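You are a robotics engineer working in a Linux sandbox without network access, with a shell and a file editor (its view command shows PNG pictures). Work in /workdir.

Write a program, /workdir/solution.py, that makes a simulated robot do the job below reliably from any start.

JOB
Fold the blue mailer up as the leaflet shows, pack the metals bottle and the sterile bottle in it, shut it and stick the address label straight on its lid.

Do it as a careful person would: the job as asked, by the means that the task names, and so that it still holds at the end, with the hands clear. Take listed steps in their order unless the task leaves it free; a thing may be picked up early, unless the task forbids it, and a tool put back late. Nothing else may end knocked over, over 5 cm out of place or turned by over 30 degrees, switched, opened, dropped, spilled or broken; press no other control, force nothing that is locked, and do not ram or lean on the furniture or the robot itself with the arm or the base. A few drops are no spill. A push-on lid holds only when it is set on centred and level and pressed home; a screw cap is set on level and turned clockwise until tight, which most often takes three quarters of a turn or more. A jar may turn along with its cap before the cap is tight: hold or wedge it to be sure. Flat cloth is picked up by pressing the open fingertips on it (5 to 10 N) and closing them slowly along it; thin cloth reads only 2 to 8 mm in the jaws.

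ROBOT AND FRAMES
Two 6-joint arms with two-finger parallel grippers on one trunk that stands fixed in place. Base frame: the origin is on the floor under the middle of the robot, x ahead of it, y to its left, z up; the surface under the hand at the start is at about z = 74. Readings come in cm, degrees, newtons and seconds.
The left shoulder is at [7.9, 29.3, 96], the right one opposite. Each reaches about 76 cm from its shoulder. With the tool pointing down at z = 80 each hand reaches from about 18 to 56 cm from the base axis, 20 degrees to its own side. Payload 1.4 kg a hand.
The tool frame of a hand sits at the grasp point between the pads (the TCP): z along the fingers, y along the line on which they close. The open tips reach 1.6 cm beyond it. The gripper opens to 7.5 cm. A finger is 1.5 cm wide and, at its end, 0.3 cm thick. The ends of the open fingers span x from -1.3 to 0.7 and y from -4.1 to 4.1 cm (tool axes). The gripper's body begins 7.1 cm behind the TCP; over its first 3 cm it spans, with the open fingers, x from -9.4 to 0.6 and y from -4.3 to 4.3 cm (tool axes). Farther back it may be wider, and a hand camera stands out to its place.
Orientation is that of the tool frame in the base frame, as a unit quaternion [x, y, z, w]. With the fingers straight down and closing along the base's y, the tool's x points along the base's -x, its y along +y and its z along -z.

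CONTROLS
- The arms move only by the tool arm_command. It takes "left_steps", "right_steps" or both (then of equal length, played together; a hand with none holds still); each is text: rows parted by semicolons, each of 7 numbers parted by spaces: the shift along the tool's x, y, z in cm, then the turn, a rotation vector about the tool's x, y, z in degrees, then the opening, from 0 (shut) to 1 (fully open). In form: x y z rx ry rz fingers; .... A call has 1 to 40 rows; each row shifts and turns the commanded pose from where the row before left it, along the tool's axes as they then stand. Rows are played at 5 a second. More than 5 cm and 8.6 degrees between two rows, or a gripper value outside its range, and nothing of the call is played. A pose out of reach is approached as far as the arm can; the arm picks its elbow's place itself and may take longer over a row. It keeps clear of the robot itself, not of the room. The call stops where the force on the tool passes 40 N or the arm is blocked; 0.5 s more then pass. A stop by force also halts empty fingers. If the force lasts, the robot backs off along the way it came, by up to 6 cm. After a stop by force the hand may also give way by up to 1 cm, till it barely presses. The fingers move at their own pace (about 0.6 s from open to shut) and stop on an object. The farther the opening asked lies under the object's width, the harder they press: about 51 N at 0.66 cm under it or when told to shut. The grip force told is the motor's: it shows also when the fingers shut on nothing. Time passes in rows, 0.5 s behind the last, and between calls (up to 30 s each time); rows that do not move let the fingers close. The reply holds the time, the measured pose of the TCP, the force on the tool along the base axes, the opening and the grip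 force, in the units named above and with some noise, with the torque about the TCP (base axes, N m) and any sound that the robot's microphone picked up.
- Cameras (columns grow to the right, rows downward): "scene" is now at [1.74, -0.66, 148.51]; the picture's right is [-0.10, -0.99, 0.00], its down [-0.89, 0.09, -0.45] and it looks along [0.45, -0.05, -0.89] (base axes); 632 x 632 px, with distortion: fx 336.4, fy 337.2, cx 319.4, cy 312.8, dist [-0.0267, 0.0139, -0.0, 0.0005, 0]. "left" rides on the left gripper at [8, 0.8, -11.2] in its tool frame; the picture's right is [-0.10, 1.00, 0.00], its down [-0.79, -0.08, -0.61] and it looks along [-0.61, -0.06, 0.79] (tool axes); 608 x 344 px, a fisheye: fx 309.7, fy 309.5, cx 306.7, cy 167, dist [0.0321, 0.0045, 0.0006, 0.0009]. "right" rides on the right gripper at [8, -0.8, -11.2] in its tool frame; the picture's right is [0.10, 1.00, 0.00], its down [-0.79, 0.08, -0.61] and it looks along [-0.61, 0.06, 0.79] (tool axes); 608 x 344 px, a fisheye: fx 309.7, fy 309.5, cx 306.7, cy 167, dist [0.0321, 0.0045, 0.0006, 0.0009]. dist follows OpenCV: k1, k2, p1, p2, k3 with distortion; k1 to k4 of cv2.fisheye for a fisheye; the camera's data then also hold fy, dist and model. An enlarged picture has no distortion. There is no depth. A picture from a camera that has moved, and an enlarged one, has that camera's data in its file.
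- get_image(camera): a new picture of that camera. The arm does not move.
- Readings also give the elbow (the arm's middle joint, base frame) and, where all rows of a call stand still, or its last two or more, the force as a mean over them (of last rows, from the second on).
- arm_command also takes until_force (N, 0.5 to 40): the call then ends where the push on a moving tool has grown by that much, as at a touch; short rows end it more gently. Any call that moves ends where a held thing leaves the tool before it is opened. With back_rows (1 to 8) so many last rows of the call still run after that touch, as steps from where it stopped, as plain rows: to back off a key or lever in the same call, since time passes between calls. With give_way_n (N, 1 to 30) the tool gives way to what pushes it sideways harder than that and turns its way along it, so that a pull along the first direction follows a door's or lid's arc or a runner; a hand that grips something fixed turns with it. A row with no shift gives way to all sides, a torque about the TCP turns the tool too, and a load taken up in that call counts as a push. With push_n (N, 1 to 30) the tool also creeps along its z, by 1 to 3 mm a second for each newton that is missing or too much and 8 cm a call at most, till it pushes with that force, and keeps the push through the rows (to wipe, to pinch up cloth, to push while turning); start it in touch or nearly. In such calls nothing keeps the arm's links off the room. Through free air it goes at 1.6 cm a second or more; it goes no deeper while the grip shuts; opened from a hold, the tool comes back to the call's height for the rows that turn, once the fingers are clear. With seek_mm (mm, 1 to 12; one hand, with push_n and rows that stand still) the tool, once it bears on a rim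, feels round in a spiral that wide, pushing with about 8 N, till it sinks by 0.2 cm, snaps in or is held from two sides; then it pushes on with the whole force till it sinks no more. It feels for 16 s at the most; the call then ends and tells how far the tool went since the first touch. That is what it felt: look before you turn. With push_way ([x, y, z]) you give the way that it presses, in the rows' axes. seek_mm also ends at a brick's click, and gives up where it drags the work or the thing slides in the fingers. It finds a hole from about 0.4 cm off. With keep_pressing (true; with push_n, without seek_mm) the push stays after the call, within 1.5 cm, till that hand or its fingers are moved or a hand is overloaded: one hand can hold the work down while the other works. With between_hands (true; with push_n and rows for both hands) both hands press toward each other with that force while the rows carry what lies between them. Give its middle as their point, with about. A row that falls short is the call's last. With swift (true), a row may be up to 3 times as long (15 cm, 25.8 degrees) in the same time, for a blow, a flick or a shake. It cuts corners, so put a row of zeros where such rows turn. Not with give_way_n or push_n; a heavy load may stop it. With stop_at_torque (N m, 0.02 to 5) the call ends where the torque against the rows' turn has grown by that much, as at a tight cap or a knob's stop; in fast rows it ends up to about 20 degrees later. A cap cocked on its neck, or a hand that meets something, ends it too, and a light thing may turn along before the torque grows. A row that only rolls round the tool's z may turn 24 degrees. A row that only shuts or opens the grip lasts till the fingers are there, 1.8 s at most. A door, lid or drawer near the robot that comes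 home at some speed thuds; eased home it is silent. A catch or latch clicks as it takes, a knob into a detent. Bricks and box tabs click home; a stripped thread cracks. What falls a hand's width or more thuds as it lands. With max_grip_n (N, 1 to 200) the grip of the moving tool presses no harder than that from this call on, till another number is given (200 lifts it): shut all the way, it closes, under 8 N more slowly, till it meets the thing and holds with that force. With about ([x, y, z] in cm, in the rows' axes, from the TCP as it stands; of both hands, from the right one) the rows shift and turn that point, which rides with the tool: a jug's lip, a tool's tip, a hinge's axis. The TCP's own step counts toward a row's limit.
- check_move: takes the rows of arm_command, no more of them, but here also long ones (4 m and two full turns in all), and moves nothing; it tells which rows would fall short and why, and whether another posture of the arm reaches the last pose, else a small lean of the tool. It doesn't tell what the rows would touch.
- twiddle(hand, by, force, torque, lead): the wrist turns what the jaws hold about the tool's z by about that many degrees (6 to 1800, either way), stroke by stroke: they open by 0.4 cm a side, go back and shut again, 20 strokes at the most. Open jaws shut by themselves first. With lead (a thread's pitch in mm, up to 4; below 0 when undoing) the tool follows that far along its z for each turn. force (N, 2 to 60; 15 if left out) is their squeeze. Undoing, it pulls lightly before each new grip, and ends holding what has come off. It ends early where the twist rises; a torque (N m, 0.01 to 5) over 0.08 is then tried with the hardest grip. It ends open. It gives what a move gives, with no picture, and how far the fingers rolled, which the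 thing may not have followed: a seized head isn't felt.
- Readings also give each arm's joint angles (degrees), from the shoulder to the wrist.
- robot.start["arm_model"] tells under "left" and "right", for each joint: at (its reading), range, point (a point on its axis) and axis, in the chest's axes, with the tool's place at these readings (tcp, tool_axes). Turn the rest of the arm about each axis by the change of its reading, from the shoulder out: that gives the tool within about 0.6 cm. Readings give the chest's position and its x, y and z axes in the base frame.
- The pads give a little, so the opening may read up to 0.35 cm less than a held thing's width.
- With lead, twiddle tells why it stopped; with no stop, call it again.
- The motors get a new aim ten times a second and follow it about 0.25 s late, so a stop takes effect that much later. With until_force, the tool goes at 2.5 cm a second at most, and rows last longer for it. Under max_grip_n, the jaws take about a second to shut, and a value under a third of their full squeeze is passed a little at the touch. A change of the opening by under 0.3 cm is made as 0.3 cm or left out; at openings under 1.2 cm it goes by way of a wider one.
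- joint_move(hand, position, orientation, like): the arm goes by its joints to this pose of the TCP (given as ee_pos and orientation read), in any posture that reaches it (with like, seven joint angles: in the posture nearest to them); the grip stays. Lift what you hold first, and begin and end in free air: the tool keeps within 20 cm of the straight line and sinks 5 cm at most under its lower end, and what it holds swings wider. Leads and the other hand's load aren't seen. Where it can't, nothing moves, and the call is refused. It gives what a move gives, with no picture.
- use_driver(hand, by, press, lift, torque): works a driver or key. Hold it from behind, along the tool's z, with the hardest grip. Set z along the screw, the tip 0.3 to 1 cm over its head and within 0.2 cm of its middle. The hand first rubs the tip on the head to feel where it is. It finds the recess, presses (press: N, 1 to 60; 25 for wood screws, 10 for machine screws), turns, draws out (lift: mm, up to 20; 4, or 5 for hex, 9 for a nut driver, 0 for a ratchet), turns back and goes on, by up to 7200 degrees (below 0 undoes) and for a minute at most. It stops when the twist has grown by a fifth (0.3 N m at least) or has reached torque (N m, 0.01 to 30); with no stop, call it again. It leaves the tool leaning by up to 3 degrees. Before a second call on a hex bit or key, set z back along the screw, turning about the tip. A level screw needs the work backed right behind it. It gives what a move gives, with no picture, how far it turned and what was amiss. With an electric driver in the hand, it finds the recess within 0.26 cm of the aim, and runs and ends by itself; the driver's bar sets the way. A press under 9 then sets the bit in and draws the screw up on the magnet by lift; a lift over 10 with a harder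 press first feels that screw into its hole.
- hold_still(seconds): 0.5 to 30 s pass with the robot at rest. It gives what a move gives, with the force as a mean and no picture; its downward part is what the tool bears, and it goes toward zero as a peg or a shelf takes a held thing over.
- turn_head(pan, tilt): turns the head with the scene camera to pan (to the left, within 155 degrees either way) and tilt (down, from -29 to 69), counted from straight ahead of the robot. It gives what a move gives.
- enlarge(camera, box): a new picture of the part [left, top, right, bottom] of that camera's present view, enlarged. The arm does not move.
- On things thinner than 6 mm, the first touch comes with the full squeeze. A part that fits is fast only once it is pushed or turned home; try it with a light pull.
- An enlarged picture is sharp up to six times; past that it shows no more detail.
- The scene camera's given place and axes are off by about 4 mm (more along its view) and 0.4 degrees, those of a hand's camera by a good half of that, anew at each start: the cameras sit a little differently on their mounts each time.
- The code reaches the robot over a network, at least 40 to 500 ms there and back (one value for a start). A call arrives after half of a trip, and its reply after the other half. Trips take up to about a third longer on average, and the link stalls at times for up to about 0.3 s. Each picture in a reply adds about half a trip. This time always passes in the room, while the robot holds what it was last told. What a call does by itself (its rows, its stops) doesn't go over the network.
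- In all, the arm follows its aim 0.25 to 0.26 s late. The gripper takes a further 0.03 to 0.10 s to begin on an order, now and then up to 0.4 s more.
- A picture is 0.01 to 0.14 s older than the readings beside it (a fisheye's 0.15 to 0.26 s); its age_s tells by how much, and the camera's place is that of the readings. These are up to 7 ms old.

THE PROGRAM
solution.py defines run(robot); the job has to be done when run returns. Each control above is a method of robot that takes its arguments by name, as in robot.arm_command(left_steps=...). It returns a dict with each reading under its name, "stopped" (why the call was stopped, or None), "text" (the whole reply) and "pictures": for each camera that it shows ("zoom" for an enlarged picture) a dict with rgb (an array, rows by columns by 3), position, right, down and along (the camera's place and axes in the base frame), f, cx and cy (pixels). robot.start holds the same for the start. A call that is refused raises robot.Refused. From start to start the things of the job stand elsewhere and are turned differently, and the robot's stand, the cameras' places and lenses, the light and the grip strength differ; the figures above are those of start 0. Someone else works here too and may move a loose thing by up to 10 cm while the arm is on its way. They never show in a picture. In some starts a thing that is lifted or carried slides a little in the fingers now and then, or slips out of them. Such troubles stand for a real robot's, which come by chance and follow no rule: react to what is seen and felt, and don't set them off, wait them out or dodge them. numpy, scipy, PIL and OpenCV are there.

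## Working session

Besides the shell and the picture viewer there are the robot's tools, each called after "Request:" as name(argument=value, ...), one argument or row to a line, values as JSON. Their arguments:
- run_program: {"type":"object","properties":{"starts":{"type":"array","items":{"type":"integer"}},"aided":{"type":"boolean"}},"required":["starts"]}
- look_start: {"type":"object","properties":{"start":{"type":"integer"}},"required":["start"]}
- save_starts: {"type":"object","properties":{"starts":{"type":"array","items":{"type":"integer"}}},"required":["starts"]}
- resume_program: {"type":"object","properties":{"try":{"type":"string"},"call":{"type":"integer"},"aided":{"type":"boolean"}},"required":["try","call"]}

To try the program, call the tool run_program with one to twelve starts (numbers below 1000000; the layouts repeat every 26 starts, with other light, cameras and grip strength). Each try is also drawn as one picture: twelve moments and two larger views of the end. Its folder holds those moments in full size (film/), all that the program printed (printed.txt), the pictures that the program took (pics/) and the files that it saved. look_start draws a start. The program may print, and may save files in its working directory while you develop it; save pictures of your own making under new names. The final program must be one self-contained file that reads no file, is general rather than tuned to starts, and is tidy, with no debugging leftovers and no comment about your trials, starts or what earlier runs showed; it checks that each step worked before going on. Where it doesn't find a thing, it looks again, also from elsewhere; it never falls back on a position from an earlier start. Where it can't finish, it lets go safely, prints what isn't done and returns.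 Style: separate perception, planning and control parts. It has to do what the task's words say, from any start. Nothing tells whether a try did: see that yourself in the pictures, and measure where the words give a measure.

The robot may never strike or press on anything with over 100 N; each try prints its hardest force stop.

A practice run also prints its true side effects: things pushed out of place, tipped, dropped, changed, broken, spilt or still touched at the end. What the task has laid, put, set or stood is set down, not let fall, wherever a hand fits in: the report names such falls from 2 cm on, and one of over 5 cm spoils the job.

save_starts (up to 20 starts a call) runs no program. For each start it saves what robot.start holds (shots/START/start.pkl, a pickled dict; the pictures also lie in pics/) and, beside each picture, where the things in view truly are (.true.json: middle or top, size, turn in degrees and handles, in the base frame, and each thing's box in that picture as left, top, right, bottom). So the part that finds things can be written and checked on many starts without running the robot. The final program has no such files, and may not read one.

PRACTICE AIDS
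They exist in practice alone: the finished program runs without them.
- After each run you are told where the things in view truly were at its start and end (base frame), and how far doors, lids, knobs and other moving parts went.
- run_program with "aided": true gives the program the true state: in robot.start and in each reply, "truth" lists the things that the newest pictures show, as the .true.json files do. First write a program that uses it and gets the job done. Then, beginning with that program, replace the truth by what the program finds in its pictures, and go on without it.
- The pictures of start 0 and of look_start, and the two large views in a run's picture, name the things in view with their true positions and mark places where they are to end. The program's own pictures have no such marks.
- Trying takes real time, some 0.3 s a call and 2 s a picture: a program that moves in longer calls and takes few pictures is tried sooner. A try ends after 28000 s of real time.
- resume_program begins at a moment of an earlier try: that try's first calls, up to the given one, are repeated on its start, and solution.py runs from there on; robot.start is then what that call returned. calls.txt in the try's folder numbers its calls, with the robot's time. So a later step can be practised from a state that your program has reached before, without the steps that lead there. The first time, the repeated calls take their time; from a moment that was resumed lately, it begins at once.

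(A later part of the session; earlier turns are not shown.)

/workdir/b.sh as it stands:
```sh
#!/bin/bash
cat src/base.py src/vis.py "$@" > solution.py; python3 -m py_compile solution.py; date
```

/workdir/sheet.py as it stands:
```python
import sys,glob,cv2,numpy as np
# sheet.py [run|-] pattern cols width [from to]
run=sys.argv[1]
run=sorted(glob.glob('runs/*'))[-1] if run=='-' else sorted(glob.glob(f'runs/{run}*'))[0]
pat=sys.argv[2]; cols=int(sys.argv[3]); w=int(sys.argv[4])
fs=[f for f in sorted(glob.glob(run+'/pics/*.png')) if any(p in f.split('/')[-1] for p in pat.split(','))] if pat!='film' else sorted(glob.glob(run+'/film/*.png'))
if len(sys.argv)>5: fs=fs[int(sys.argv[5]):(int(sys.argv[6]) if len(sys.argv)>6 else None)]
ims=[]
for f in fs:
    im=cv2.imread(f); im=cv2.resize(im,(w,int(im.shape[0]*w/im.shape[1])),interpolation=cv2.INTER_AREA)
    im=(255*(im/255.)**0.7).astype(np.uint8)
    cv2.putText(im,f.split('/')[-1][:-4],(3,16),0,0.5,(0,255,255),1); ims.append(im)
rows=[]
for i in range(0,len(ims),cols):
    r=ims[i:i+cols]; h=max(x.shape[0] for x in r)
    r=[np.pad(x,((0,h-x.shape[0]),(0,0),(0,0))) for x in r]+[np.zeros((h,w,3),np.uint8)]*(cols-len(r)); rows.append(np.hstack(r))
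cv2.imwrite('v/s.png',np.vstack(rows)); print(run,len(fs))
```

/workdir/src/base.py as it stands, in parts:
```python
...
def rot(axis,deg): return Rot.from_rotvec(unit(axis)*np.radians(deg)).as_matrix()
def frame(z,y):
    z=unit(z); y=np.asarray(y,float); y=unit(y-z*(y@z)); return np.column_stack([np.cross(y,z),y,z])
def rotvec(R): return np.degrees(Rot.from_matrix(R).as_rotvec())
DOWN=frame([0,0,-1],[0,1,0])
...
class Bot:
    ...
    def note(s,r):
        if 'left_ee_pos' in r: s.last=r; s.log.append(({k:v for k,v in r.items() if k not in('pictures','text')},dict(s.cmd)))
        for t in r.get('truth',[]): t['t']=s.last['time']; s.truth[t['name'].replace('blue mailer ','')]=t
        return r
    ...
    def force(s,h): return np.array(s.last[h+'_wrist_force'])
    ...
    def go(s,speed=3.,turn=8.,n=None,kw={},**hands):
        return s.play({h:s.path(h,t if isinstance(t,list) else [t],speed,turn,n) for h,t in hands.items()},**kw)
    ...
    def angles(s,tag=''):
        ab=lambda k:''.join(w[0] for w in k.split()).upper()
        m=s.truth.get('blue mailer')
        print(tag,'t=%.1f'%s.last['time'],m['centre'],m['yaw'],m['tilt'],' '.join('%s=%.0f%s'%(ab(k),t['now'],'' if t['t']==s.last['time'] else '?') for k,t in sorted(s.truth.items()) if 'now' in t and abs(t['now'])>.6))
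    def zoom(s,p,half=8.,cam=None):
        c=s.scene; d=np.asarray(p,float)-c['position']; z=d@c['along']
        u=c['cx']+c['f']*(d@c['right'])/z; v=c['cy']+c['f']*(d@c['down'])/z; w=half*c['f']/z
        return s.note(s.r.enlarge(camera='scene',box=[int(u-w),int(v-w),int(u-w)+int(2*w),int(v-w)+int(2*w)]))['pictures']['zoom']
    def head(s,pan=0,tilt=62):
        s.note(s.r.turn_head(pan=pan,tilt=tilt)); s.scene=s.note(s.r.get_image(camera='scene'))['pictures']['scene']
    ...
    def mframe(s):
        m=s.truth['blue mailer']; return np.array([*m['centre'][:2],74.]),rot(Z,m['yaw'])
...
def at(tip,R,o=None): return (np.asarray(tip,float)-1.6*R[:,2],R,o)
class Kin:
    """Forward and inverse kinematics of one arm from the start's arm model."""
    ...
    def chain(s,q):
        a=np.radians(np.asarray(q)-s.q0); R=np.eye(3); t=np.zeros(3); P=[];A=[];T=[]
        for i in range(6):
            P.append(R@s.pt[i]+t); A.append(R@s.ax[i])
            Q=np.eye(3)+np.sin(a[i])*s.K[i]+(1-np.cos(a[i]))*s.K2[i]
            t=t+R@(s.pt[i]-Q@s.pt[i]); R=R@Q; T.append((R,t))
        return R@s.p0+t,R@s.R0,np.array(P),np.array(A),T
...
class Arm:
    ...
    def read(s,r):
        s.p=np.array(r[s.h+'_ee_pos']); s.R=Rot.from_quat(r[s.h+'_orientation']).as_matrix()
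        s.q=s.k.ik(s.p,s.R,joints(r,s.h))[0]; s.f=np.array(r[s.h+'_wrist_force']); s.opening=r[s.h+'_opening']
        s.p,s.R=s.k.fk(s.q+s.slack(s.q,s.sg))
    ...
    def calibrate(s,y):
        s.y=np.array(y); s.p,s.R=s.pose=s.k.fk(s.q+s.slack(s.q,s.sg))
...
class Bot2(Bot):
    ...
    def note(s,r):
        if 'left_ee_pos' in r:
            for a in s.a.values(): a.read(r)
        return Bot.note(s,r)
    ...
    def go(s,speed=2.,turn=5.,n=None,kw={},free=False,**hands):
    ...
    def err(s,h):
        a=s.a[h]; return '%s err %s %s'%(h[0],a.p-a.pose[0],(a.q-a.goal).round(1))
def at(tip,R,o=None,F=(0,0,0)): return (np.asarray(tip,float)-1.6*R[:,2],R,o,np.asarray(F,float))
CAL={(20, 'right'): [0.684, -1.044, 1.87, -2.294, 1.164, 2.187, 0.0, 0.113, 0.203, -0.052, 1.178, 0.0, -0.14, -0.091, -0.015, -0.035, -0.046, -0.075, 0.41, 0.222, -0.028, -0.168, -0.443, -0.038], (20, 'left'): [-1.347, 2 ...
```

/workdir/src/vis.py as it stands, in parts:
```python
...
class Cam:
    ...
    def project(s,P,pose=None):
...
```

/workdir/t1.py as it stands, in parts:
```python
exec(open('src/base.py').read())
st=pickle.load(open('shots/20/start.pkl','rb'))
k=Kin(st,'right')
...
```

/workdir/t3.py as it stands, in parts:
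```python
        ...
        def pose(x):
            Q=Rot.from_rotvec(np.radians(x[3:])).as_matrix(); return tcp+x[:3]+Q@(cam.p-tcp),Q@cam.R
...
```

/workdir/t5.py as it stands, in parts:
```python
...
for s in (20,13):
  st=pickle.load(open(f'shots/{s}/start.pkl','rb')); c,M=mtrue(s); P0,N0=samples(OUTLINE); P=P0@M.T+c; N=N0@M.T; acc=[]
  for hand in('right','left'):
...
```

View /workdir/v/s.png

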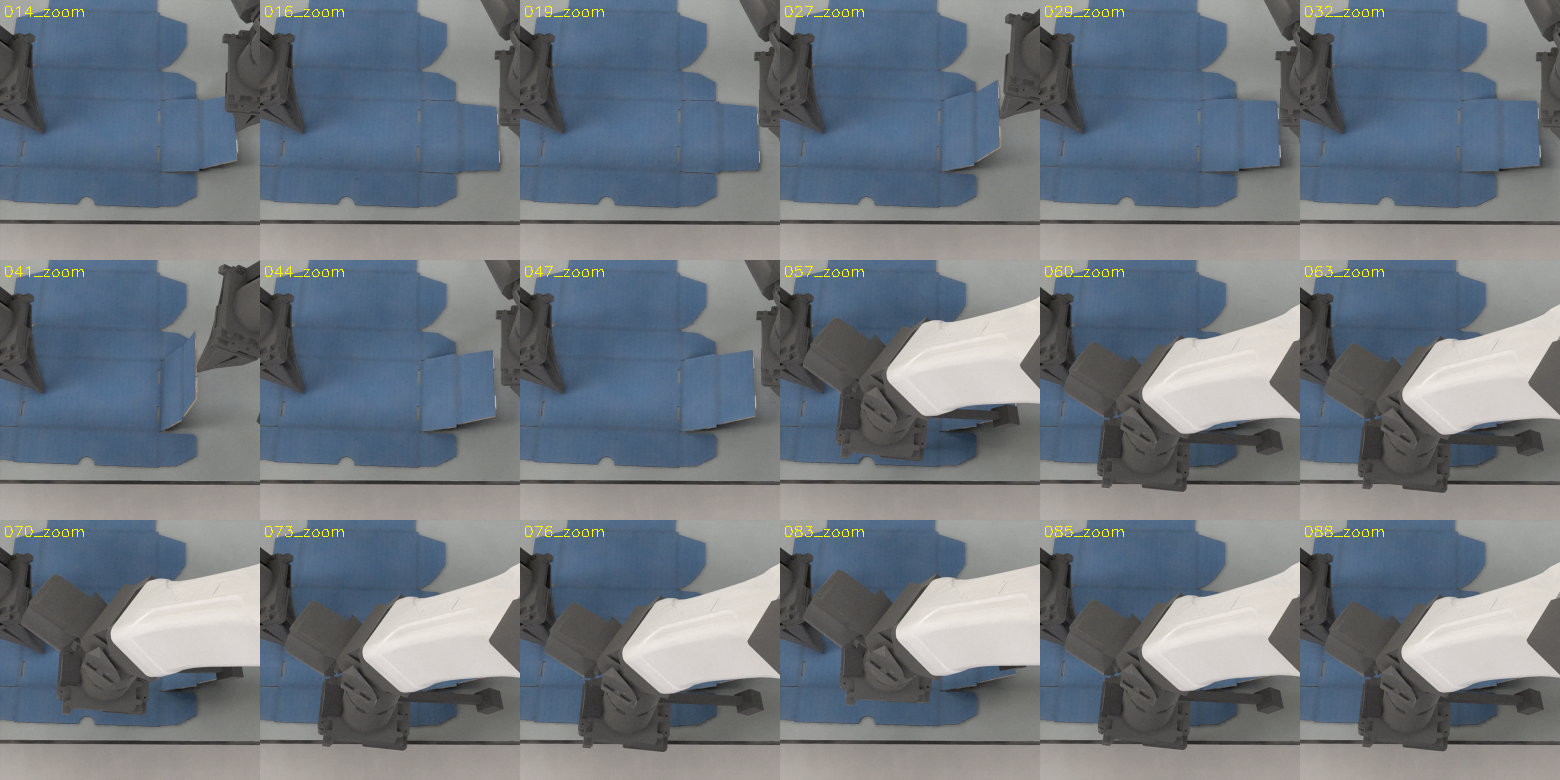

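```bash
cd /workdir && cat > exp/e9.py <<'E'
def run(robot):
    b=Bot2(robot); b.head(0,62)
    for h in b.a: b.a[h].calibrate(CAL[20,h])
    c,M=b.mframe(); W=lambda u,v,w:c+M@np.array([u,v,w]); U,V=M[:,0],M[:,1]; L=lambda p:M.T@(p-c)
    RL=frame(-Z+0.7*U,-U); R=frame(-Z-.1*U,-U)
    b.go(left=at(W(-8,0,12),RL,0),right=at(W(8,-8,14),R,0),free=True)
    b.go(left=at(W(-8,0,1),RL,0),free=True)
    b.go(left=[at(W(-8,0,.1),RL,0),at(W(-8,0,.1),RL,0,-18*Z)],speed=.3)
    def A(*ks): return [b.truth.get(k,{}).get('now') for k in ks]
    b.zoom(W(5,0,0),25)
    for th,ph,f,sp in [(0,0,2,.2),(-4,10,2.5,.3),(-8,-10,3,.1),(8,0,3,.3),(15,10,4,.2),(-12,0,7,.3)]:
        R=rot(V,ph)@rot(U,th)@frame(-Z,-V)
        T=lambda v,w,fv=0,fz=0,R=R: at(W(6,v,w),R,0,fv*V+fz*Z)
        b.go(right=T(-11.5,2),free=True);b.go(right=T(-11.5,1),free=True)
        b.go(right=[T(-11.3,0),T(-11.3,0,0,-1.5)],speed=.3)
        b.go(right=[T(-10.5,0,1.5,-1.5),T(-10.4,0,f,-1.5)],speed=.2); s='%d %d f%.1f %s %s'%(th,ph,f,L(b.a['right'].tip)[1:],A('front wall'))
        for w in (.3,1.):
            b.go(right=T(-10.4,w,f),speed=sp); s+=' | %s %s'%(L(b.a['right'].tip)[1:],A('front wall'))
        print(s); b.go(right=T(-11.8,1.5))
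    S=('right outer wall','right wall top','right inner wall')
    R=rot(U,10)@rot(V,-4)@frame(-Z,-U)
    T=lambda u,w,fu=0,fz=0,R=R: at(W(u,0,w),R,0,fu*U+fz*Z)
    b.go(right=[at(W(8,-10,8),b.a['right'].pose[1]),T(21.2,8),T(21.2,1)],free=True)
    b.go(right=[T(21,0),T(21,0,0,-1.5)],speed=.3)
    b.go(right=[T(20.2,0,-1.5,-1.5),T(20.1,0,-4,-1.5)],speed=.2)
    b.go(right=T(20.1,.5,-4),speed=.12)
    b.go(right=[T(9.6+10.5*np.cos(a),10.5*np.sin(a),-3*np.cos(a),-3*np.sin(a),rot(V,np.degrees(a)*.5)@R) for a in np.radians(np.arange(5,81,5))],speed=.4)
    def P(a,r,th):
        a=np.radians(a); return at(W(9.58+r*np.cos(a)+.3*np.sin(a),0,r*np.sin(a)-.3*np.cos(a)),rot(V,th)@frame(-Z,-U),0)
    b.zoom(W(5,0,0),25); print(A(*S))
    b.go(right=[P(40,14,50),P(20,12,60),P(25,5,62)])
    last=25
    for top in (90,120,150,175):
        b.go(right=[P(a,4.3,max(10,min(62,110-a))) for a in range(last,top+1,5)],speed=.6); s='%d held %s F%s'%(top,A(*S),b.force('right'))
        last=int(.65*(top-18)/5)*5-20
        b.go(right=[P(a,4.3,max(10,min(62,110-a))) for a in range(top,last-1,-5)],speed=1); print(s,'free',A(*S),b.force('right'))
    b.note(robot.hold_still(seconds=30)); print(A(*S)); b.zoom(W(5,0,0),18)
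    b.go(right=[P(60,14,20),P(130,14,0),P(130,4.3,-10)]); last=130
    for low in (75,60,30):
        b.go(right=[P(a+8,4.3,-10 if a>60 else 10) for a in range(last,low-1,-5)],speed=.6); s='%d held %s'%(low,A(*S))
        b.go(right=[P(a+8,4.3,-10 if a>60 else 10) for a in range(low,116,5)],speed=1); last=115; print(s,'free',A(*S))
    b.angles()
E
./b.sh exp/e9.py
```

```text
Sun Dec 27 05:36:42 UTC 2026
```

Request:
run_program(
  starts=[20],
  aided=true,
)

```text
start 20: the program ran to its end; ended at 210 s after 73 calls; force stops 0; side effects: kit mailer is still touched; picture: runs/018_start20/film.png
truly, at the start (base frame, cm): blue mailer middle [37.1, 5.7, 74.1], turned -92.0 degrees; metals bottle middle [34.9, 36.2, 75.7], turned 122.0 degrees; blue mailer inside top [37.5, 5.6, 74.2], turned -92.0 degrees; sterile bottle middle [55.1, 32.0, 75.7], turned -4.0 degrees; address label middle [40.3, -43.4, 81.5], turned -75.0 degrees; blue mailer left inner wall middle [37.8, 23.2, 74.1], turned to 0.0 degrees (shut 90.0, open 0.0); blue mailer left wall top middle [37.7, 20.5, 74.1], turned to 0.0 degrees (shut 90.0, open 0.0); blue mailer right front ear middle [29.1, -5.7, 74.1], turned to -0.0 degrees (shut 90.0, open 0.0); blue mailer left front ear middle [29.9, 17.6, 74.1], turned to -0.0 degrees (shut 90.0, open 0.0); blue mailer left outer wall middle [37.6, 17.8, 74.1], turned to 0.0 degrees (shut 90.0, open 0.0); blue mailer right outer wall middle [36.7, -6.4, 74.1], turned to 0.0 degrees (shut 90.0, open 0.0); blue mailer right wall top middle [36.6, -9.2, 74.1], turned to 0.0 degrees (shut 90.0, open 0.0); blue mailer right inner wall middle [36.5, -11.8, 74.1], turned to 0.0 degrees (shut 90.0, open 0.0); blue mailer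 left back ear middle [45.2, 17.0, 74.1], turned to 0.0 degrees (shut 90.0, open 0.0); blue mailer front wall middle [29.4, 5.9, 74.1], turned to 0.0 degrees (shut 90.0, open 0.0); blue mailer right back ear middle [44.3, -6.2, 74.1], turned to 0.0 degrees (shut 90.0, open 0.0)
truly, at the end (base frame, cm): blue mailer middle [37.4, 5.7, 74.1], turned -90.0 degrees; metals bottle middle [34.9, 36.2, 75.7], turned 122.0 degrees; blue mailer inside top [37.8, 5.7, 74.2], turned -90.0 degrees; sterile bottle middle [55.1, 32.0, 75.7], turned -4.0 degrees; address label middle [40.3, -43.4, 81.5], turned -75.0 degrees; blue mailer left outer wall middle [37.4, 17.8, 74.1], turned to 0.0 degrees (shut 90.0, open 0.0); blue mailer left wall top middle [37.4, 20.6, 74.1], turned to -0.0 degrees (shut 90.0, open 0.0); blue mailer right outer wall middle [37.4, -6.4, 74.1], turned to 0.7 degrees (shut 90.0, open 0.0); blue mailer left back ear middle [45.1, 17.3, 74.1], turned to 0.1 degrees (shut 90.0, open 0.0); blue mailer left front ear middle [29.8, 17.4, 74.1], turned to 0.0 degrees (shut 90.0, open 0.0); blue mailer left inner wall middle [37.4, 23.2, 74.1], turned to -0.0 degrees (shut 90.0, open 0.0); blue mailer right wall top middle [37.4, -9.1, 74.2], turned to 1.0 degrees (shut 90.0, open 0.0); blue mailer right front ear middle [29.8, -5.9, 74.1], turned to -0.0 degrees (shut 90.0, open 0.0); blue mailer right back ear middle [45.0, -5.9, 74.1], turned to -0.0 degrees (shut 90.0, open 0.0); blue mailer front wall middle [29.6, 5.7, 74.1], turned to 0.7 degrees (shut 90.0, open 0.0); blue mailer right inner wall middle [37.4, -11.8, 74.3], turned to 1.0 degrees (shut 90.0, open 0.0)
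truly, parts that move: blue mailer left inner wall turns from 90 (shut) to 0 (open) degrees: 0 at the start, 0 to 0 on the way, -0 at the end; blue mailer left wall top turns from 90 (shut) to 0 (open) degrees: 0 at the start, 0 to 0 on the way, -0 at the end; blue mailer right front ear turns from 90 (shut) to 0 (open) degrees: -0 at the start, -0 to -0 on the way, -0 at the end; blue mailer left front ear turns from 90 (shut) to 0 (open) degrees: -0 at the start, -0 to 0.1 on the way, 0 at the end; blue mailer left outer wall turns from 90 (shut) to 0 (open) degrees: 0 at the start, 0 to 0.1 on the way, 0 at the end; blue mailer right outer wall turns from 90 (shut) to 0 (open) degrees: 0 at the start, 0 to 1.6 on the way, 0.7 at the end; blue mailer right wall top turns from 90 (shut) to 0 (open) degrees: 0 at the start, 0 to 1.3 on the way, 1 at the end; blue mailer right inner wall turns from 90 (shut) to 0 (open) degrees: 0 at the start, 0 to 1.2 on the way, 1 at the end
0 0 f2.0 [-10.11   0.26] [0.0] | [-10.1    0.24] [0.0] | [-9.82  0.97] [0.9]
-4 10 f2.5 [-10.76   0.36] [0.9] | [-10.09   0.3 ] [0.9] | [-9.78  1.07] [1.2]
-8 -10 f3.0 [-10.21   0.47] [1.2] | [-10.11   0.47] [1.2] | [-9.6   1.12] [0.8]
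8 0 f3.0 [-10.88   0.28] [0.8] | [-9.9   0.27] [0.3] | [-9.44  1.24] [0.3]
15 10 f4.0 [-10.62   0.39] [0.3] | [-9.83  0.4 ] [0.4] | [-9.02  1.83] [0.4]
-12 0 f7.0 [-9.76  0.29] [0.1] | [-9.61  0.24] [0.1] | [-9.42  0.67] [4.6]
[0.8, 1.1, 1.2]
90 held [0.8, 1.1, 1.2] F[-5.  -3.1  0.8] free [0.8, 1.1, 1.2] [-3.1  1.1  2.5]
120 held [0.8, 1.1, 1.2] F[-3.9 -3.9  0.9] free [0.8, 1.1, 1.1] [-0.2  0.5  2. ]
150 held [0.8, 1.1, 1.1] F[-3.7 -3.6  1.1] free [0.8, 1.1, 1.1] [0.3 0.3 2.7]
175 held [0.8, 1.1, 1.1] F[-4.2 -3.   1.4] free [0.7, 1.1, 1.1] [ 3.3  1.5 -1.6]
[0.7, 1.0, 1.1]
75 held [0.7, 1.0, 1.1] free [0.7, 1.0, 1.1]
60 held [0.7, 1.0, 1.1] free [0.7, 1.0, 1.1]
30 held [0.7, 1.0, 1.1] free [0.7, 1.0, 1.0]
 t=210.2 [37.4, 5.7, 74.1] -90.0 0 FW=1 RIW=1 ROW=1 RWT=1
```

```bash
cd /workdir && cat > t6.py <<'E'
exec(open('src/base.py').read()); exec(open('src/vis.py').read())
ims=[]
for s in range(26):
    st=pickle.load(open(f'shots/{s}/start.pkl','rb')); cam=Cam(st['pictures']['scene'])
    xs=np.arange(85,5,-.45); ys=np.arange(65,-65,-.45); P=np.stack([*np.meshgrid(xs,ys,indexing='ij'),np.full((len(xs),len(ys)),74.)],-1)
    uv=cam.project(P).astype('f'); im=cv2.remap(cam.rgb[:,:,::-1].copy(),uv[...,0],uv[...,1],cv2.INTER_LINEAR)
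    cv2.putText(im,str(s),(3,14),0,.5,(0,255,255),1); ims.append(im)
ims+=[ims[0]*0]*4
cv2.imwrite('v/a.png',np.vstack([np.hstack(ims[i:i+5]) for i in range(0,30,5)]))
st=pickle.load(open('shots/20/start.pkl','rb'))
for h in('left','right'):
    k=Kin(st,h); p,R,P,A,_=k.chain(k.q0); print(h,k.q0); print((P-p)@R); print(A@R); print(P)
E
python3 t6.py
```

```text
left [13.98 10.32 90.97 78.46 89.31 13.32]
[[ 26.74   7.66   6.98]
 [ 24.79   7.14   2.9 ]
 [ 20.15   5.73 -23.04]
 [ -4.37  -0.09 -24.02]
 [ -8.24  -0.91 -16.63]
 [ -4.4   -0.01 -13.09]]
[[ 0.    0.01  1.  ]
 [-0.23  0.97 -0.01]
 [-0.23  0.97 -0.01]
 [-0.23  0.97 -0.01]
 [-0.97 -0.23 -0.  ]
 [ 0.    0.   -1.  ]]
[[  6.01  30.    91.91]
 [  7.95  29.51  96.  ]
 [ 12.54  28.36 121.97]
 [ 36.99  22.27 123.06]
 [ 40.86  21.31 115.68]
 [ 37.03  22.22 112.13]]
right [41.94 12.12 87.96 79.59 89.23 41.16]
[[ 20.16 -21.9    7.29]
 [ 18.67 -20.52   3.22]
 [ 14.61 -16.52 -22.56]
 [ -4.33   0.07 -24.03]
 [ -7.37   2.6  -16.63]
 [ -4.4   -0.01 -13.1 ]]
[[ 0.    0.01 -1.  ]
 [ 0.66  0.75  0.01]
 [ 0.66  0.75  0.01]
 [ 0.66  0.75  0.01]
 [ 0.75 -0.66  0.  ]
 [ 0.   -0.    1.  ]]
[[  5.99 -30.    91.91]
 [  7.48 -28.66  96.  ]
 [ 11.6  -24.96 121.81]
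 [ 30.33  -8.14 123.43]
 [ 33.3   -5.47 116.05]
 [ 30.35  -8.07 112.5 ]]
```

View /workdir/v/a.png

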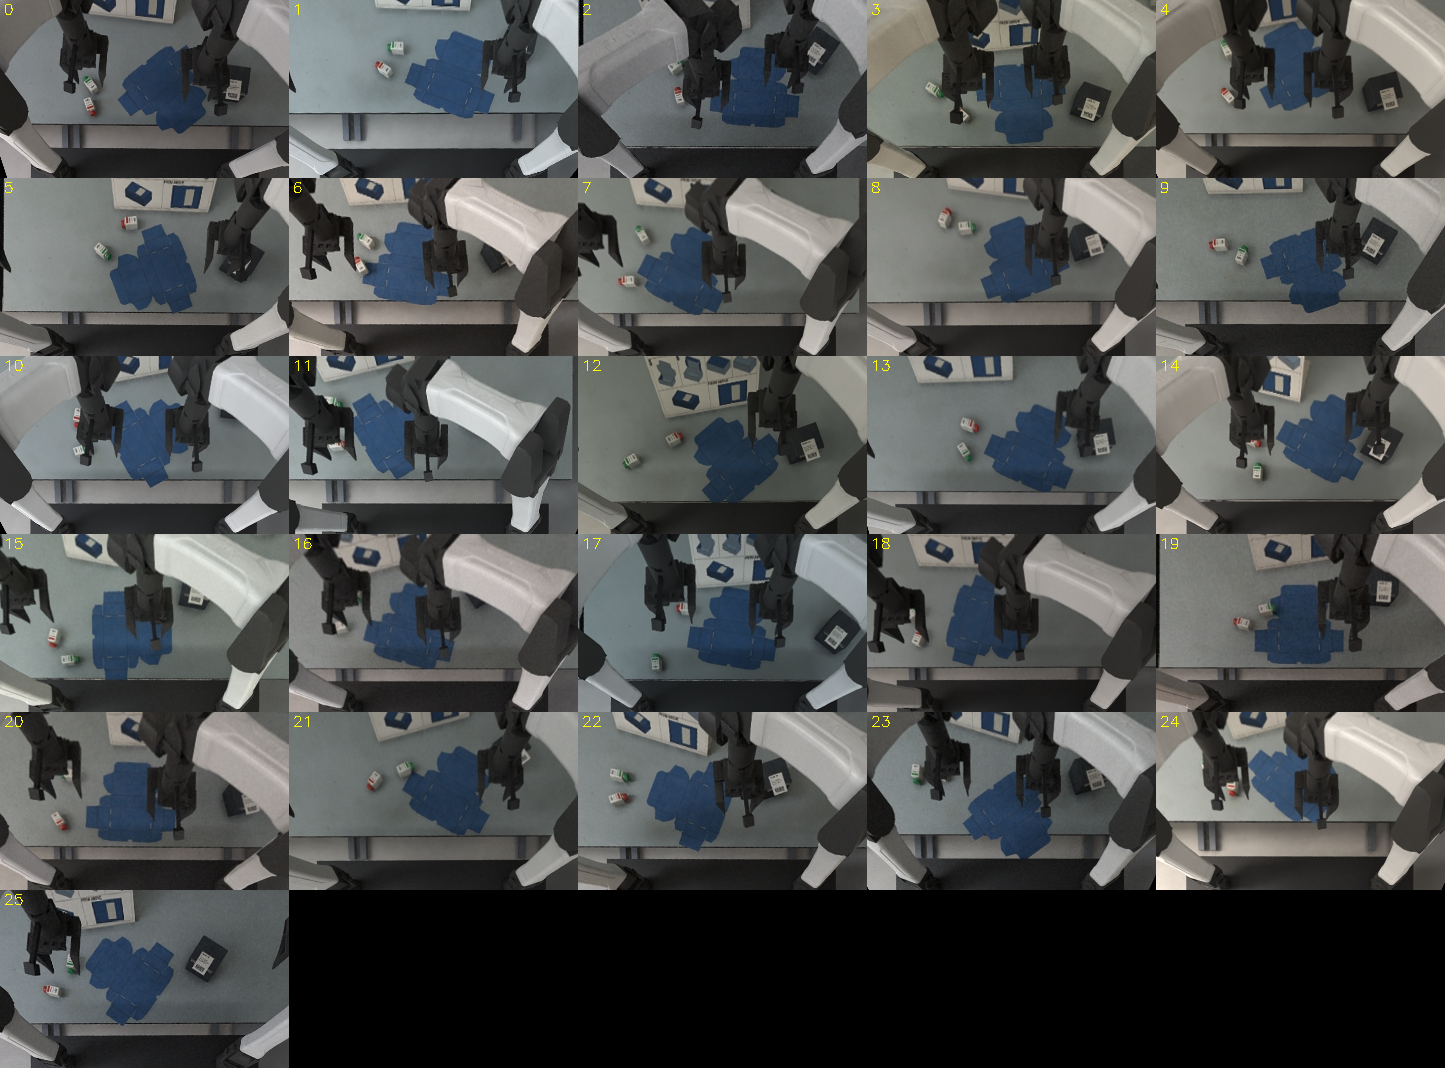

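```bash
cd /workdir && cat > exp/e10.py <<'E'
def run(robot):
    b=Bot2(robot); b.head(0,62)
    for h in b.a: b.a[h].calibrate(CAL[20,h])
    c,M=b.mframe(); W=lambda u,v,w:c+M@np.array([u,v,w]); U,V=M[:,0],M[:,1]; L=lambda p:M.T@(p-c)
    RL=frame(-Z+0.6*U,-U); RR=frame(-Z-.6*U,-U)
    b.go(left=at(W(-8,2.5,12),RL,0),right=at(W(8,2.5,12),RR,0),free=True)
    b.go(left=at(W(-8,2.5,1),RL,0),right=at(W(8,2.5,1),RR,0),free=True)
    b.go(left=[at(W(-8,2.5,.1),RL,0),at(W(-8,2.5,.1),RL,0,-4*Z)],right=[at(W(8,2.5,.1),RR,0),at(W(8,2.5,.1),RR,0,-4*Z)],speed=.3)
    b.go(left=at(W(-8,-2.5,.1),RL,0,-4*Z-1.5*V),right=at(W(8,-2.5,.1),RR,0,-4*Z-1.5*V),speed=.4)
    b.go(left=at(W(-8,-2.5,.1),RL,0,-15*Z),right=[at(W(8,-2.5,.1),RR,0),at(W(8,-2.5,5),RR,0)],speed=.8)
    b.zoom(W(0,0,0),25); b.angles(); c,M=b.mframe(); U,V=M[:,0],M[:,1]
    def A(*ks): return [b.truth.get(k,{}).get('now') for k in ks]
    RF=lambda th:rot(U,th)@frame(-Z-.15*U,-V)
    T=lambda v,w,th,fv=0,fz=0: at(W(7,v,w),RF(th),0,fv*V+fz*Z)
    b.go(right=[T(-12,5,22),T(-11.5,-1.8,22)],free=True)
    b.go(right=[T(-9.8,-1.8,22,1),T(-9.6,-1.2,22,2.5)],speed=.3); print(A('front wall'),L(b.a['right'].tip))
    b.go(right=[T(-9.2,0,22,2.5),T(-8.8,1.2,22,2)],speed=.4); print(A('front wall'),L(b.a['right'].tip))
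    def P(a,r=3.8):
        th=np.clip(100-a,0,22); a=np.radians(a); return T(-5.3-r*np.cos(a)-.3*np.sin(a),r*np.sin(a)-.3*np.cos(a),th)
    last=35
    for top in (60,90,120,150,175):
        b.go(right=[P(a) for a in range(last,top+1,5)],speed=.6); s='%d held %s F%s %s'%(top,A('front wall'),b.force('right'),b.err('right'))
        if top>140: b.zoom(W(0,0,0),18)
        last=int(.65*(top-18)/5)*5-25
        b.go(right=[P(a,3.8 if a>40 else 5) for a in range(top,last-1,-5)],speed=1); print(s,'free',A('front wall'),b.force('right')); last=max(last,35)
    b.go(right=[T(-11,8,0),at(W(25,0,15),RR,0)]); b.zoom(W(0,0,0),18)
    b.note(robot.hold_still(seconds=30)); b.angles()
E
./b.sh exp/e10.py
```

```text
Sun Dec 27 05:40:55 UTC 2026
```

Request:
run_program(
  starts=[20],
  aided=true,
)

```text
start 20: the program ran to its end; ended at 112 s after 26 calls; force stops 0; side effects: kit mailer is still touched; picture: runs/019_start20/film.png
truly, at the start (base frame, cm): blue mailer middle [37.1, 5.7, 74.1], turned -92.0 degrees; metals bottle middle [34.9, 36.2, 75.7], turned 122.0 degrees; blue mailer inside top [37.5, 5.6, 74.2], turned -92.0 degrees; sterile bottle middle [55.1, 32.0, 75.7], turned -4.0 degrees; address label middle [40.3, -43.4, 81.5], turned -75.0 degrees; blue mailer left inner wall middle [37.8, 23.2, 74.1], turned to 0.0 degrees (shut 90.0, open 0.0); blue mailer left wall top middle [37.7, 20.5, 74.1], turned to 0.0 degrees (shut 90.0, open 0.0); blue mailer right front ear middle [29.1, -5.7, 74.1], turned to -0.0 degrees (shut 90.0, open 0.0); blue mailer left front ear middle [29.9, 17.6, 74.1], turned to -0.0 degrees (shut 90.0, open 0.0); blue mailer left outer wall middle [37.6, 17.8, 74.1], turned to 0.0 degrees (shut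 90.0, open 0.0); blue mailer right outer wall middle [36.7, -6.4, 74.1], turned to 0.0 degrees (shut 90.0, open 0.0); blue mailer right wall top middle [36.6, -9.2, 74.1], turned to 0.0 degrees (shut 90.0, open 0.0); blue mailer right inner wall middle [36.5, -11.8, 74.1], turned to 0.0 degrees (shut 90.0, open 0.0); blue mailer left back ear middle [45.2, 17.0, 74.1], turned to 0.0 degrees (shut 90.0, open 0.0); blue mailer front wall middle [29.4, 5.9, 74.1], turned to 0.0 degrees (shut 90.0, open 0.0); blue mailer right back ear middle [44.3, -6.2, 74.1], turned to 0.0 degrees (shut 90.0, open 0.0)
truly, at the end (base frame, cm): blue mailer middle [33.5, 6.0, 74.1], turned -91.0 degrees; metals bottle middle [34.9, 36.2, 75.7], turned 122.0 degrees; blue mailer inside top [33.9, 6.0, 74.2], turned -91.0 degrees; sterile bottle middle [55.1, 32.0, 75.7], turned -4.0 degrees; address label middle [40.3, -43.4, 81.5], turned -75.0 degrees; blue mailer left outer wall middle [33.8, 18.1, 74.1], turned to 0.0 degrees (shut 90.0, open 0.0); blue mailer left wall top middle [33.8, 20.9, 74.1], turned to -0.0 degrees (shut 90.0, open 0.0); blue mailer left back ear middle [41.4, 17.5, 74.1], turned to 0.0 degrees (shut 90.0, open 0.0); blue mailer left inner wall middle [33.9, 23.5, 74.1], turned to -0.0 degrees (shut 90.0, open 0.0); blue mailer left front ear middle [26.1, 17.9, 74.1], turned to 0.0 degrees (shut 90.0, open 0.0); blue mailer back wall middle [41.3, 5.8, 74.1], turned to 0.0 degrees (shut 90.0, open 0.0); blue mailer front wall middle [25.7, 6.2, 74.1], turned to 0.1 degrees (shut 90.0, open 0.0); blue mailer left lid wing middle [49.4, 16.2, 74.1], turned to 0.1 degrees (shut 90.0, open 0.0); blue mailer lid middle [49.0, 5.6, 74.1], turned to -0.0 degrees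 (shut 90.0, open 0.0); blue mailer right outer wall middle [33.2, -6.1, 74.1], turned to 0.0 degrees (shut 90.0, open 0.0); blue mailer right back ear middle [40.8, -5.8, 74.1], turned to 0.0 degrees (shut 90.0, open 0.0)
truly, parts that move: blue mailer left inner wall turns from 90 (shut) to 0 (open) degrees: 0 at the start, 0 to 0 on the way, -0 at the end; blue mailer left wall top turns from 90 (shut) to 0 (open) degrees: 0 at the start, 0 to 0 on the way, -0 at the end; blue mailer right front ear turns from 90 (shut) to 0 (open) degrees: -0 at the start, -0 to -0 on the way, 0 at the end; blue mailer left front ear turns from 90 (shut) to 0 (open) degrees: -0 at the start, -0 to -0 on the way, 0 at the end; blue mailer left outer wall turns from 90 (shut) to 0 (open) degrees: 0 at the start, 0 to 0 on the way, 0 at the end; blue mailer right outer wall turns from 90 (shut) to 0 (open) degrees: 0 at the start, 0 to 0.1 on the way, 0 at the end; blue mailer right wall top turns from 90 (shut) to 0 (open) degrees: 0 at the start, 0 to 0 on the way, -0 at the end; blue mailer right inner wall turns from 90 (shut) to 0 (open) degrees: 0 at the start, 0 to 0 on the way, -0 at the end
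 t=16.2 [33.4, 6.1, 74.1] -91.0 0 
[0.1] [ 5.51 -8.02  7.54]
[0.1] [ 6.13 -7.28  9.97]
60 held [0.1] F[-1.7  0.4 -2.7] r err [0.6  0.47 8.37] [ -1.9 -11.9  -6.9  15.6  -1.9   3.7] free [0.1] [1.  0.1 2. ]
90 held [0.1] F[-3.  -2.7 -0.5] r err [ 0.24 -0.18  7.87] [ -2.1 -10.7  -5.2  13.   -2.7   3.3] free [0.1] [0.3 0.1 2.3]
120 held [0.1] F[-3.5 -3.1 -0.6] r err [ 0.21 -0.41  8.01] [ -2.5 -10.6  -3.8  11.1  -3.4   2.8] free [0.1] [ 2.4  2.2 -1.8]
150 held [0.1] F[-3.3 -2.2  0.2] r err [ 0.33 -0.26  7.94] [ -2.5 -10.6  -3.2  10.4  -3.7   2.6] free [0.1] [0.1 0.3 1.6]
175 held [0.1] F[-3.3 -2.4  0.5] r err [0.46 0.08 8.21] [ -2.2 -10.9  -3.1  10.3  -3.4   2.9] free [0.1] [ 3.9  3.2 -1. ]
 t=111.8 [33.5, 6.0, 74.1] -91.0 0
```

```bash
cd /workdir && cut -c1-420 runs/019_start20/calls.txt | sed -n 1,14p; python3 sheet.py - film 4 380 0 4
```

```text
1 1.3 s turn_head
2 1.6 s get_image
3 5.3 s arm_command
4 8.1 s arm_command
5 9.7 s arm_command
6 13.2 s arm_command
7 16.2 s arm_command
8 16.6 s enlarge
9 21.7 s arm_command
10 24.5 s arm_command
11 27.0 s arm_command
12 29.2 s arm_command
13 32.9 s arm_command
14 37.5 s arm_command
runs/019_start20 4
```

View /workdir/v/s.png

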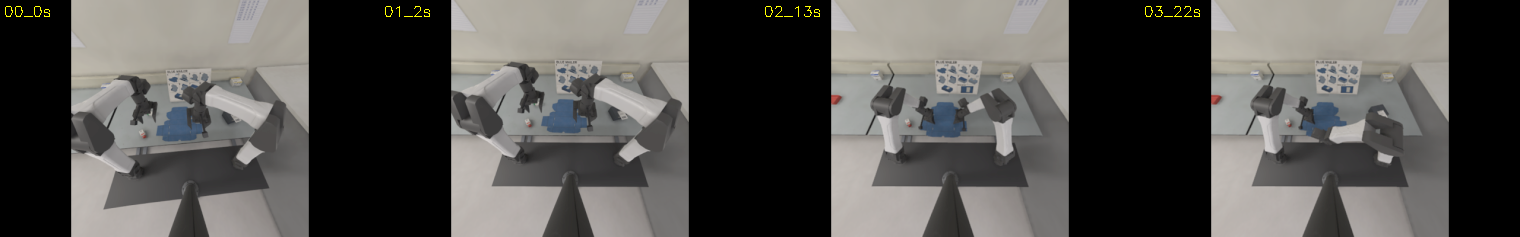

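```bash
cd /workdir && cat > exp/e11.py <<'E'
def run(robot):
    b=Bot2(robot); U,V=-Y,X
    def chk(h,tip,R):
        p,Q=b.cmd[h]; t=at(tip,R); up=t[0]+[0,0,12]; rows=[]
        for q,S in((up,R),(t[0],R)):
            rows.append(' '.join('%.3f'%x for x in [*(Q.T@(q-p)),*rotvec(Q.T@S),0])); p,Q=q,S
        r=robot.check_move(**{h+'_steps':';'.join(rows)}); return r
    r=chk('right',[21,-1,72],rot(U,22)@frame(-Z-.15*U,-V)); print({k:v for k,v in r.items() if k!='pictures'})
    for x in (21,15.5):
      for th in (0,10,20):
        for nm,R in(('camR',frame(-Z,-V)),('down',DOWN)):
            r=chk('right',[x,-1,72.3],rot(U,th)@R); print(x,th,nm,r['text'][:170].replace('\n',' '))
E
./b.sh exp/e11.py
```

```text
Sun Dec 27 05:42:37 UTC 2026
```

Request:
run_program(
  starts=[12],
  aided=true,
)

```text
start 12: the program ran to its end; ended at 2 s after 13 calls; force stops 0; side effects: none; picture: runs/020_start12/film.png
truly, at the start (base frame, cm): blue mailer middle [33.8, -8.6, 74.1], turned -50.0 degrees; metals bottle middle [47.0, 21.2, 75.7], turned -152.0 degrees; blue mailer inside top [34.1, -8.3, 74.2], turned -50.0 degrees; sterile bottle middle [37.1, 40.9, 75.7], turned 29.0 degrees; address label middle [38.4, -35.5, 81.5], turned -71.0 degrees; blue mailer front wall middle [27.8, -13.5, 74.1], turned to 0.0 degrees (shut 90.0, open 0.0); blue mailer right front ear middle [35.4, -22.4, 74.1], turned to -0.0 degrees (shut 90.0, open 0.0); blue mailer right outer wall middle [41.5, -17.9, 74.1], turned to 0.0 degrees (shut 90.0, open 0.0); blue mailer left front ear middle [20.5, -4.5, 74.1], turned to -0.0 degrees (shut 90.0, open 0.0); blue mailer back wall middle [39.8, -3.6, 74.1], turned to -0.0 degrees (shut 90.0, open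 0.0); blue mailer left outer wall middle [26.1, 0.7, 74.1], turned to -0.0 degrees (shut 90.0, open 0.0); blue mailer right wall top middle [43.3, -20.0, 74.1], turned to 0.0 degrees (shut 90.0, open 0.0); blue mailer right back ear middle [47.1, -12.6, 74.1], turned to 0.0 degrees (shut 90.0, open 0.0); blue mailer right inner wall middle [45.0, -22.0, 74.1], turned to 0.0 degrees (shut 90.0, open 0.0); blue mailer left wall top middle [24.3, 2.8, 74.1], turned to 0.0 degrees (shut 90.0, open 0.0); blue mailer left back ear middle [32.2, 5.3, 74.1], turned to 0.0 degrees (shut 90.0, open 0.0)
truly, at the end (base frame, cm): blue mailer middle [33.8, -8.6, 74.1], turned -50.0 degrees; metals bottle middle [47.0, 21.2, 75.7], turned -152.0 degrees; blue mailer inside top [34.1, -8.3, 74.2], turned -50.0 degrees; sterile bottle middle [37.1, 40.9, 75.7], turned 29.0 degrees; address label middle [38.4, -35.5, 81.5], turned -71.0 degrees; blue mailer front wall middle [27.8, -13.5, 74.1], turned to 0.0 degrees (shut 90.0, open 0.0); blue mailer right front ear middle [35.4, -22.4, 74.1], turned to -0.0 degrees (shut 90.0, open 0.0); blue mailer right outer wall middle [41.5, -17.9, 74.1], turned to 0.0 degrees (shut 90.0, open 0.0); blue mailer left front ear middle [20.5, -4.5, 74.1], turned to -0.0 degrees (shut 90.0, open 0.0); blue mailer back wall middle [39.8, -3.6, 74.1], turned to -0.0 degrees (shut 90.0, open 0.0); blue mailer left outer wall middle [26.1, 0.7, 74.1], turned to -0.0 degrees (shut 90.0, open 0.0); blue mailer right wall top middle [43.3, -20.0, 74.1], turned to 0.0 degrees (shut 90.0, open 0.0); blue mailer right back ear middle [47.1, -12.6, 74.1], turned to 0.0 degrees (shut 90.0, open 0.0); blue mailer right inner wall middle [45.0, -22.0, 74.1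], turned to 0.0 degrees (shut 90.0, open 0.0); blue mailer left wall top middle [24.3, 2.8, 74.1], turned to 0.0 degrees (shut 90.0, open 0.0); blue mailer left back ear middle [32.2, 5.3, 74.1], turned to 0.0 degrees (shut 90.0, open 0.0)
truly, parts that move: blue mailer front wall turns from 90 (shut) to 0 (open) degrees: 0 at the start, 0 to 0 on the way, 0 at the end; blue mailer right front ear turns from 90 (shut) to 0 (open) degrees: -0 at the start, -0 to -0 on the way, -0 at the end; blue mailer right outer wall turns from 90 (shut) to 0 (open) degrees: 0 at the start, 0 to 0 on the way, 0 at the end; blue mailer left front ear turns from 90 (shut) to 0 (open) degrees: -0 at the start, -0 to -0 on the way, -0 at the end; blue mailer back wall turns from 90 (shut) to 0 (open) degrees: -0 at the start, -0 to -0 on the way, -0 at the end; blue mailer left outer wall turns from 90 (shut) to 0 (open) degrees: -0 at the start, -0 to -0 on the way, -0 at the end; blue mailer right wall top turns from 90 (shut) to 0 (open) degrees: 0 at the start, 0 to 0 on the way, 0 at the end; blue mailer right back ear turns from 90 (shut) to 0 (open) degrees: 0 at the start, 0 to 0 on the way, 0 at the end
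, 2.8, 74.1], 'moves': 'turns', 'axis': [0.77, 0.64, 0.0], 'pivot': [24.5, 2.6, 74.1], 'now': 0.0, 'shut_open': [90.0, 0.0]}, {'name': 'blue mailer left back ear', 'centre': [32.2, 5.3, 74.1], 'handles': [[30.8, 6.4, 74.1]], 'moves': 'turns', 'axis': [0.77, 0.64, 0.0], 'pivot': [33.9, 3.6, 74.1], 'now': 0.0, 'shut_open': [90.0, 0.0]}]}
21 0 camR right hand would fall short: row 2 (row 2: the arm would meet the robot's body; short by 10.6 cm and 0.0 degrees; no clear posture reaches the last pose from here; it doe
21 0 down right hand would fall short: row 2 (row 2: the arm would meet the robot's body; short by 1.6 cm and 0.0 degrees; no clear posture reaches the last pose from here; it does
21 10 camR right hand would fall short: row 2 (row 2: the arm would meet the robot's body; short by 12.1 cm and 1.0 degrees; no clear posture reaches the last pose from here; it doe
21 10 down right hand would fall short: row 2 (row 2: the arm would meet the robot's body; short by 3.4 cm and 0.0 degrees; no clear posture reaches the last pose from here; it does
21 20 camR right hand would fall short: row 1, 2 (row 1: the arm would meet the robot's body; short by 1.0 cm and 4.0 degrees; no clear posture reaches the last pose from here)
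21 20 down right hand would fall short: row 2 (row 2: the arm would meet the robot's body; short by 5.4 cm and 0.0 degrees; no clear posture reaches the last pose from here)
15.5 0 camR right hand would fall short: row 1, 2 (row 1: the arm would meet the robot's body; short by 3.0 cm and 11.0 degrees; no clear posture reaches the last pose from here)
15.5 0 down right hand would fall short: row 1, 2 (row 1: the arm would meet the robot's body; short by 2.5 cm and 0.0 degrees; no clear posture reaches the last pose from here; it d
15.5 10 camR right hand would fall short: row 1, 2 (row 1: the arm would meet the robot's body; short by 4.1 cm and 15.0 degrees; no clear posture reaches the last pose from here)
15.5 10 down right hand would fall short: row 1, 2 (row 1: the arm would meet the robot's body; short by 2.5 cm and 1.0 degrees; no clear posture reaches the last pose from here; it d
15.5 20 camR right hand would fall short: row 1, 2 (row 1: the arm would meet the robot's body; short by 5.1 cm and 20.0 degrees; no clear posture reaches the last pose from here)
15.5 20 down right hand would fall short: row 1, 2 (row 1: the arm would meet the robot's body; short by 2.5 cm and 2.0 degrees; no clear posture reaches the last pose from here)
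```

```bash
cd /workdir && cat > exp/e12.py <<'E'
def run(robot):
    b=Bot2(robot); b.head(0,62)
    for h in b.a: b.a[h].calibrate(CAL[20,h])
    b.go(left=at([25,40,98],DOWN,0),right=at([35,-5,88],DOWN,1),free=True)
    def A(*ks): return [b.truth.get(k,{}).get('now') for k in ks]
    for N,t0,sq,u0 in [(8,-3,.5,3),(8,-1.5,.5,3),(14,-3,.5,3),(5,-3,.5,3),(14,-5,.8,3)]:
        c,M=b.mframe(); W=lambda u,v,w:c+M@np.array([u,v,w]); U,V=M[:,0],M[:,1]; L=lambda p:M.T@(p-c)
        def T(vi,psi,op,w=.17,F=0):
            R=rot(U,-psi)@frame(-Z,-V); return at(W(u0,vi,w)+R[:,1]*op/2,R,op/7.5,-F*Z)
        b.go(right=T(-4.2,t0,7.2,4),free=True); b.go(right=T(-4.2,t0,7.2,1.2),free=True)
        b.go(right=[T(-4.2,t0,7.2),T(-4.2,t0,7.2,F=N)],speed=.3); s='N%d t%.1f %s'%(N,t0,L(b.a['right'].tip))
        b.go(right=T(-4.2,t0,6.1-sq/2,F=N),n=8); b.note(robot.enlarge(camera='right',box=[150,40,470,220]))
        s+=' op%.2f g%.1f'%(b.a['right'].opening,b.last['right_finger_force'])
        for psi,k in((5,.75),(15,1),(28,1.6)):
            b.go(right=T(-4.2,psi,6.1-sq*k,F=N),n=10); s+=' | %s op%.2f g%.1f'%(A('front wall'),b.a['right'].opening,b.last['right_finger_force'])
        b.note(robot.enlarge(camera='right',box=[150,40,470,220]))
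        b.go(right=[T(-4.2,20,7.4,F=2),T(-4.2,10,7.4,4)]); print(s,A('front wall'))
        b.go(right=[T(-8,0,0,4),T(-8,0,0,.17),T(-8,0,0,.17,5),T(-8,0,0,3)],speed=1); b.zoom(W(0,0,0),25); b.angles()
E
./b.sh exp/e12.py
```

```text
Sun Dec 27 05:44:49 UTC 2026
```

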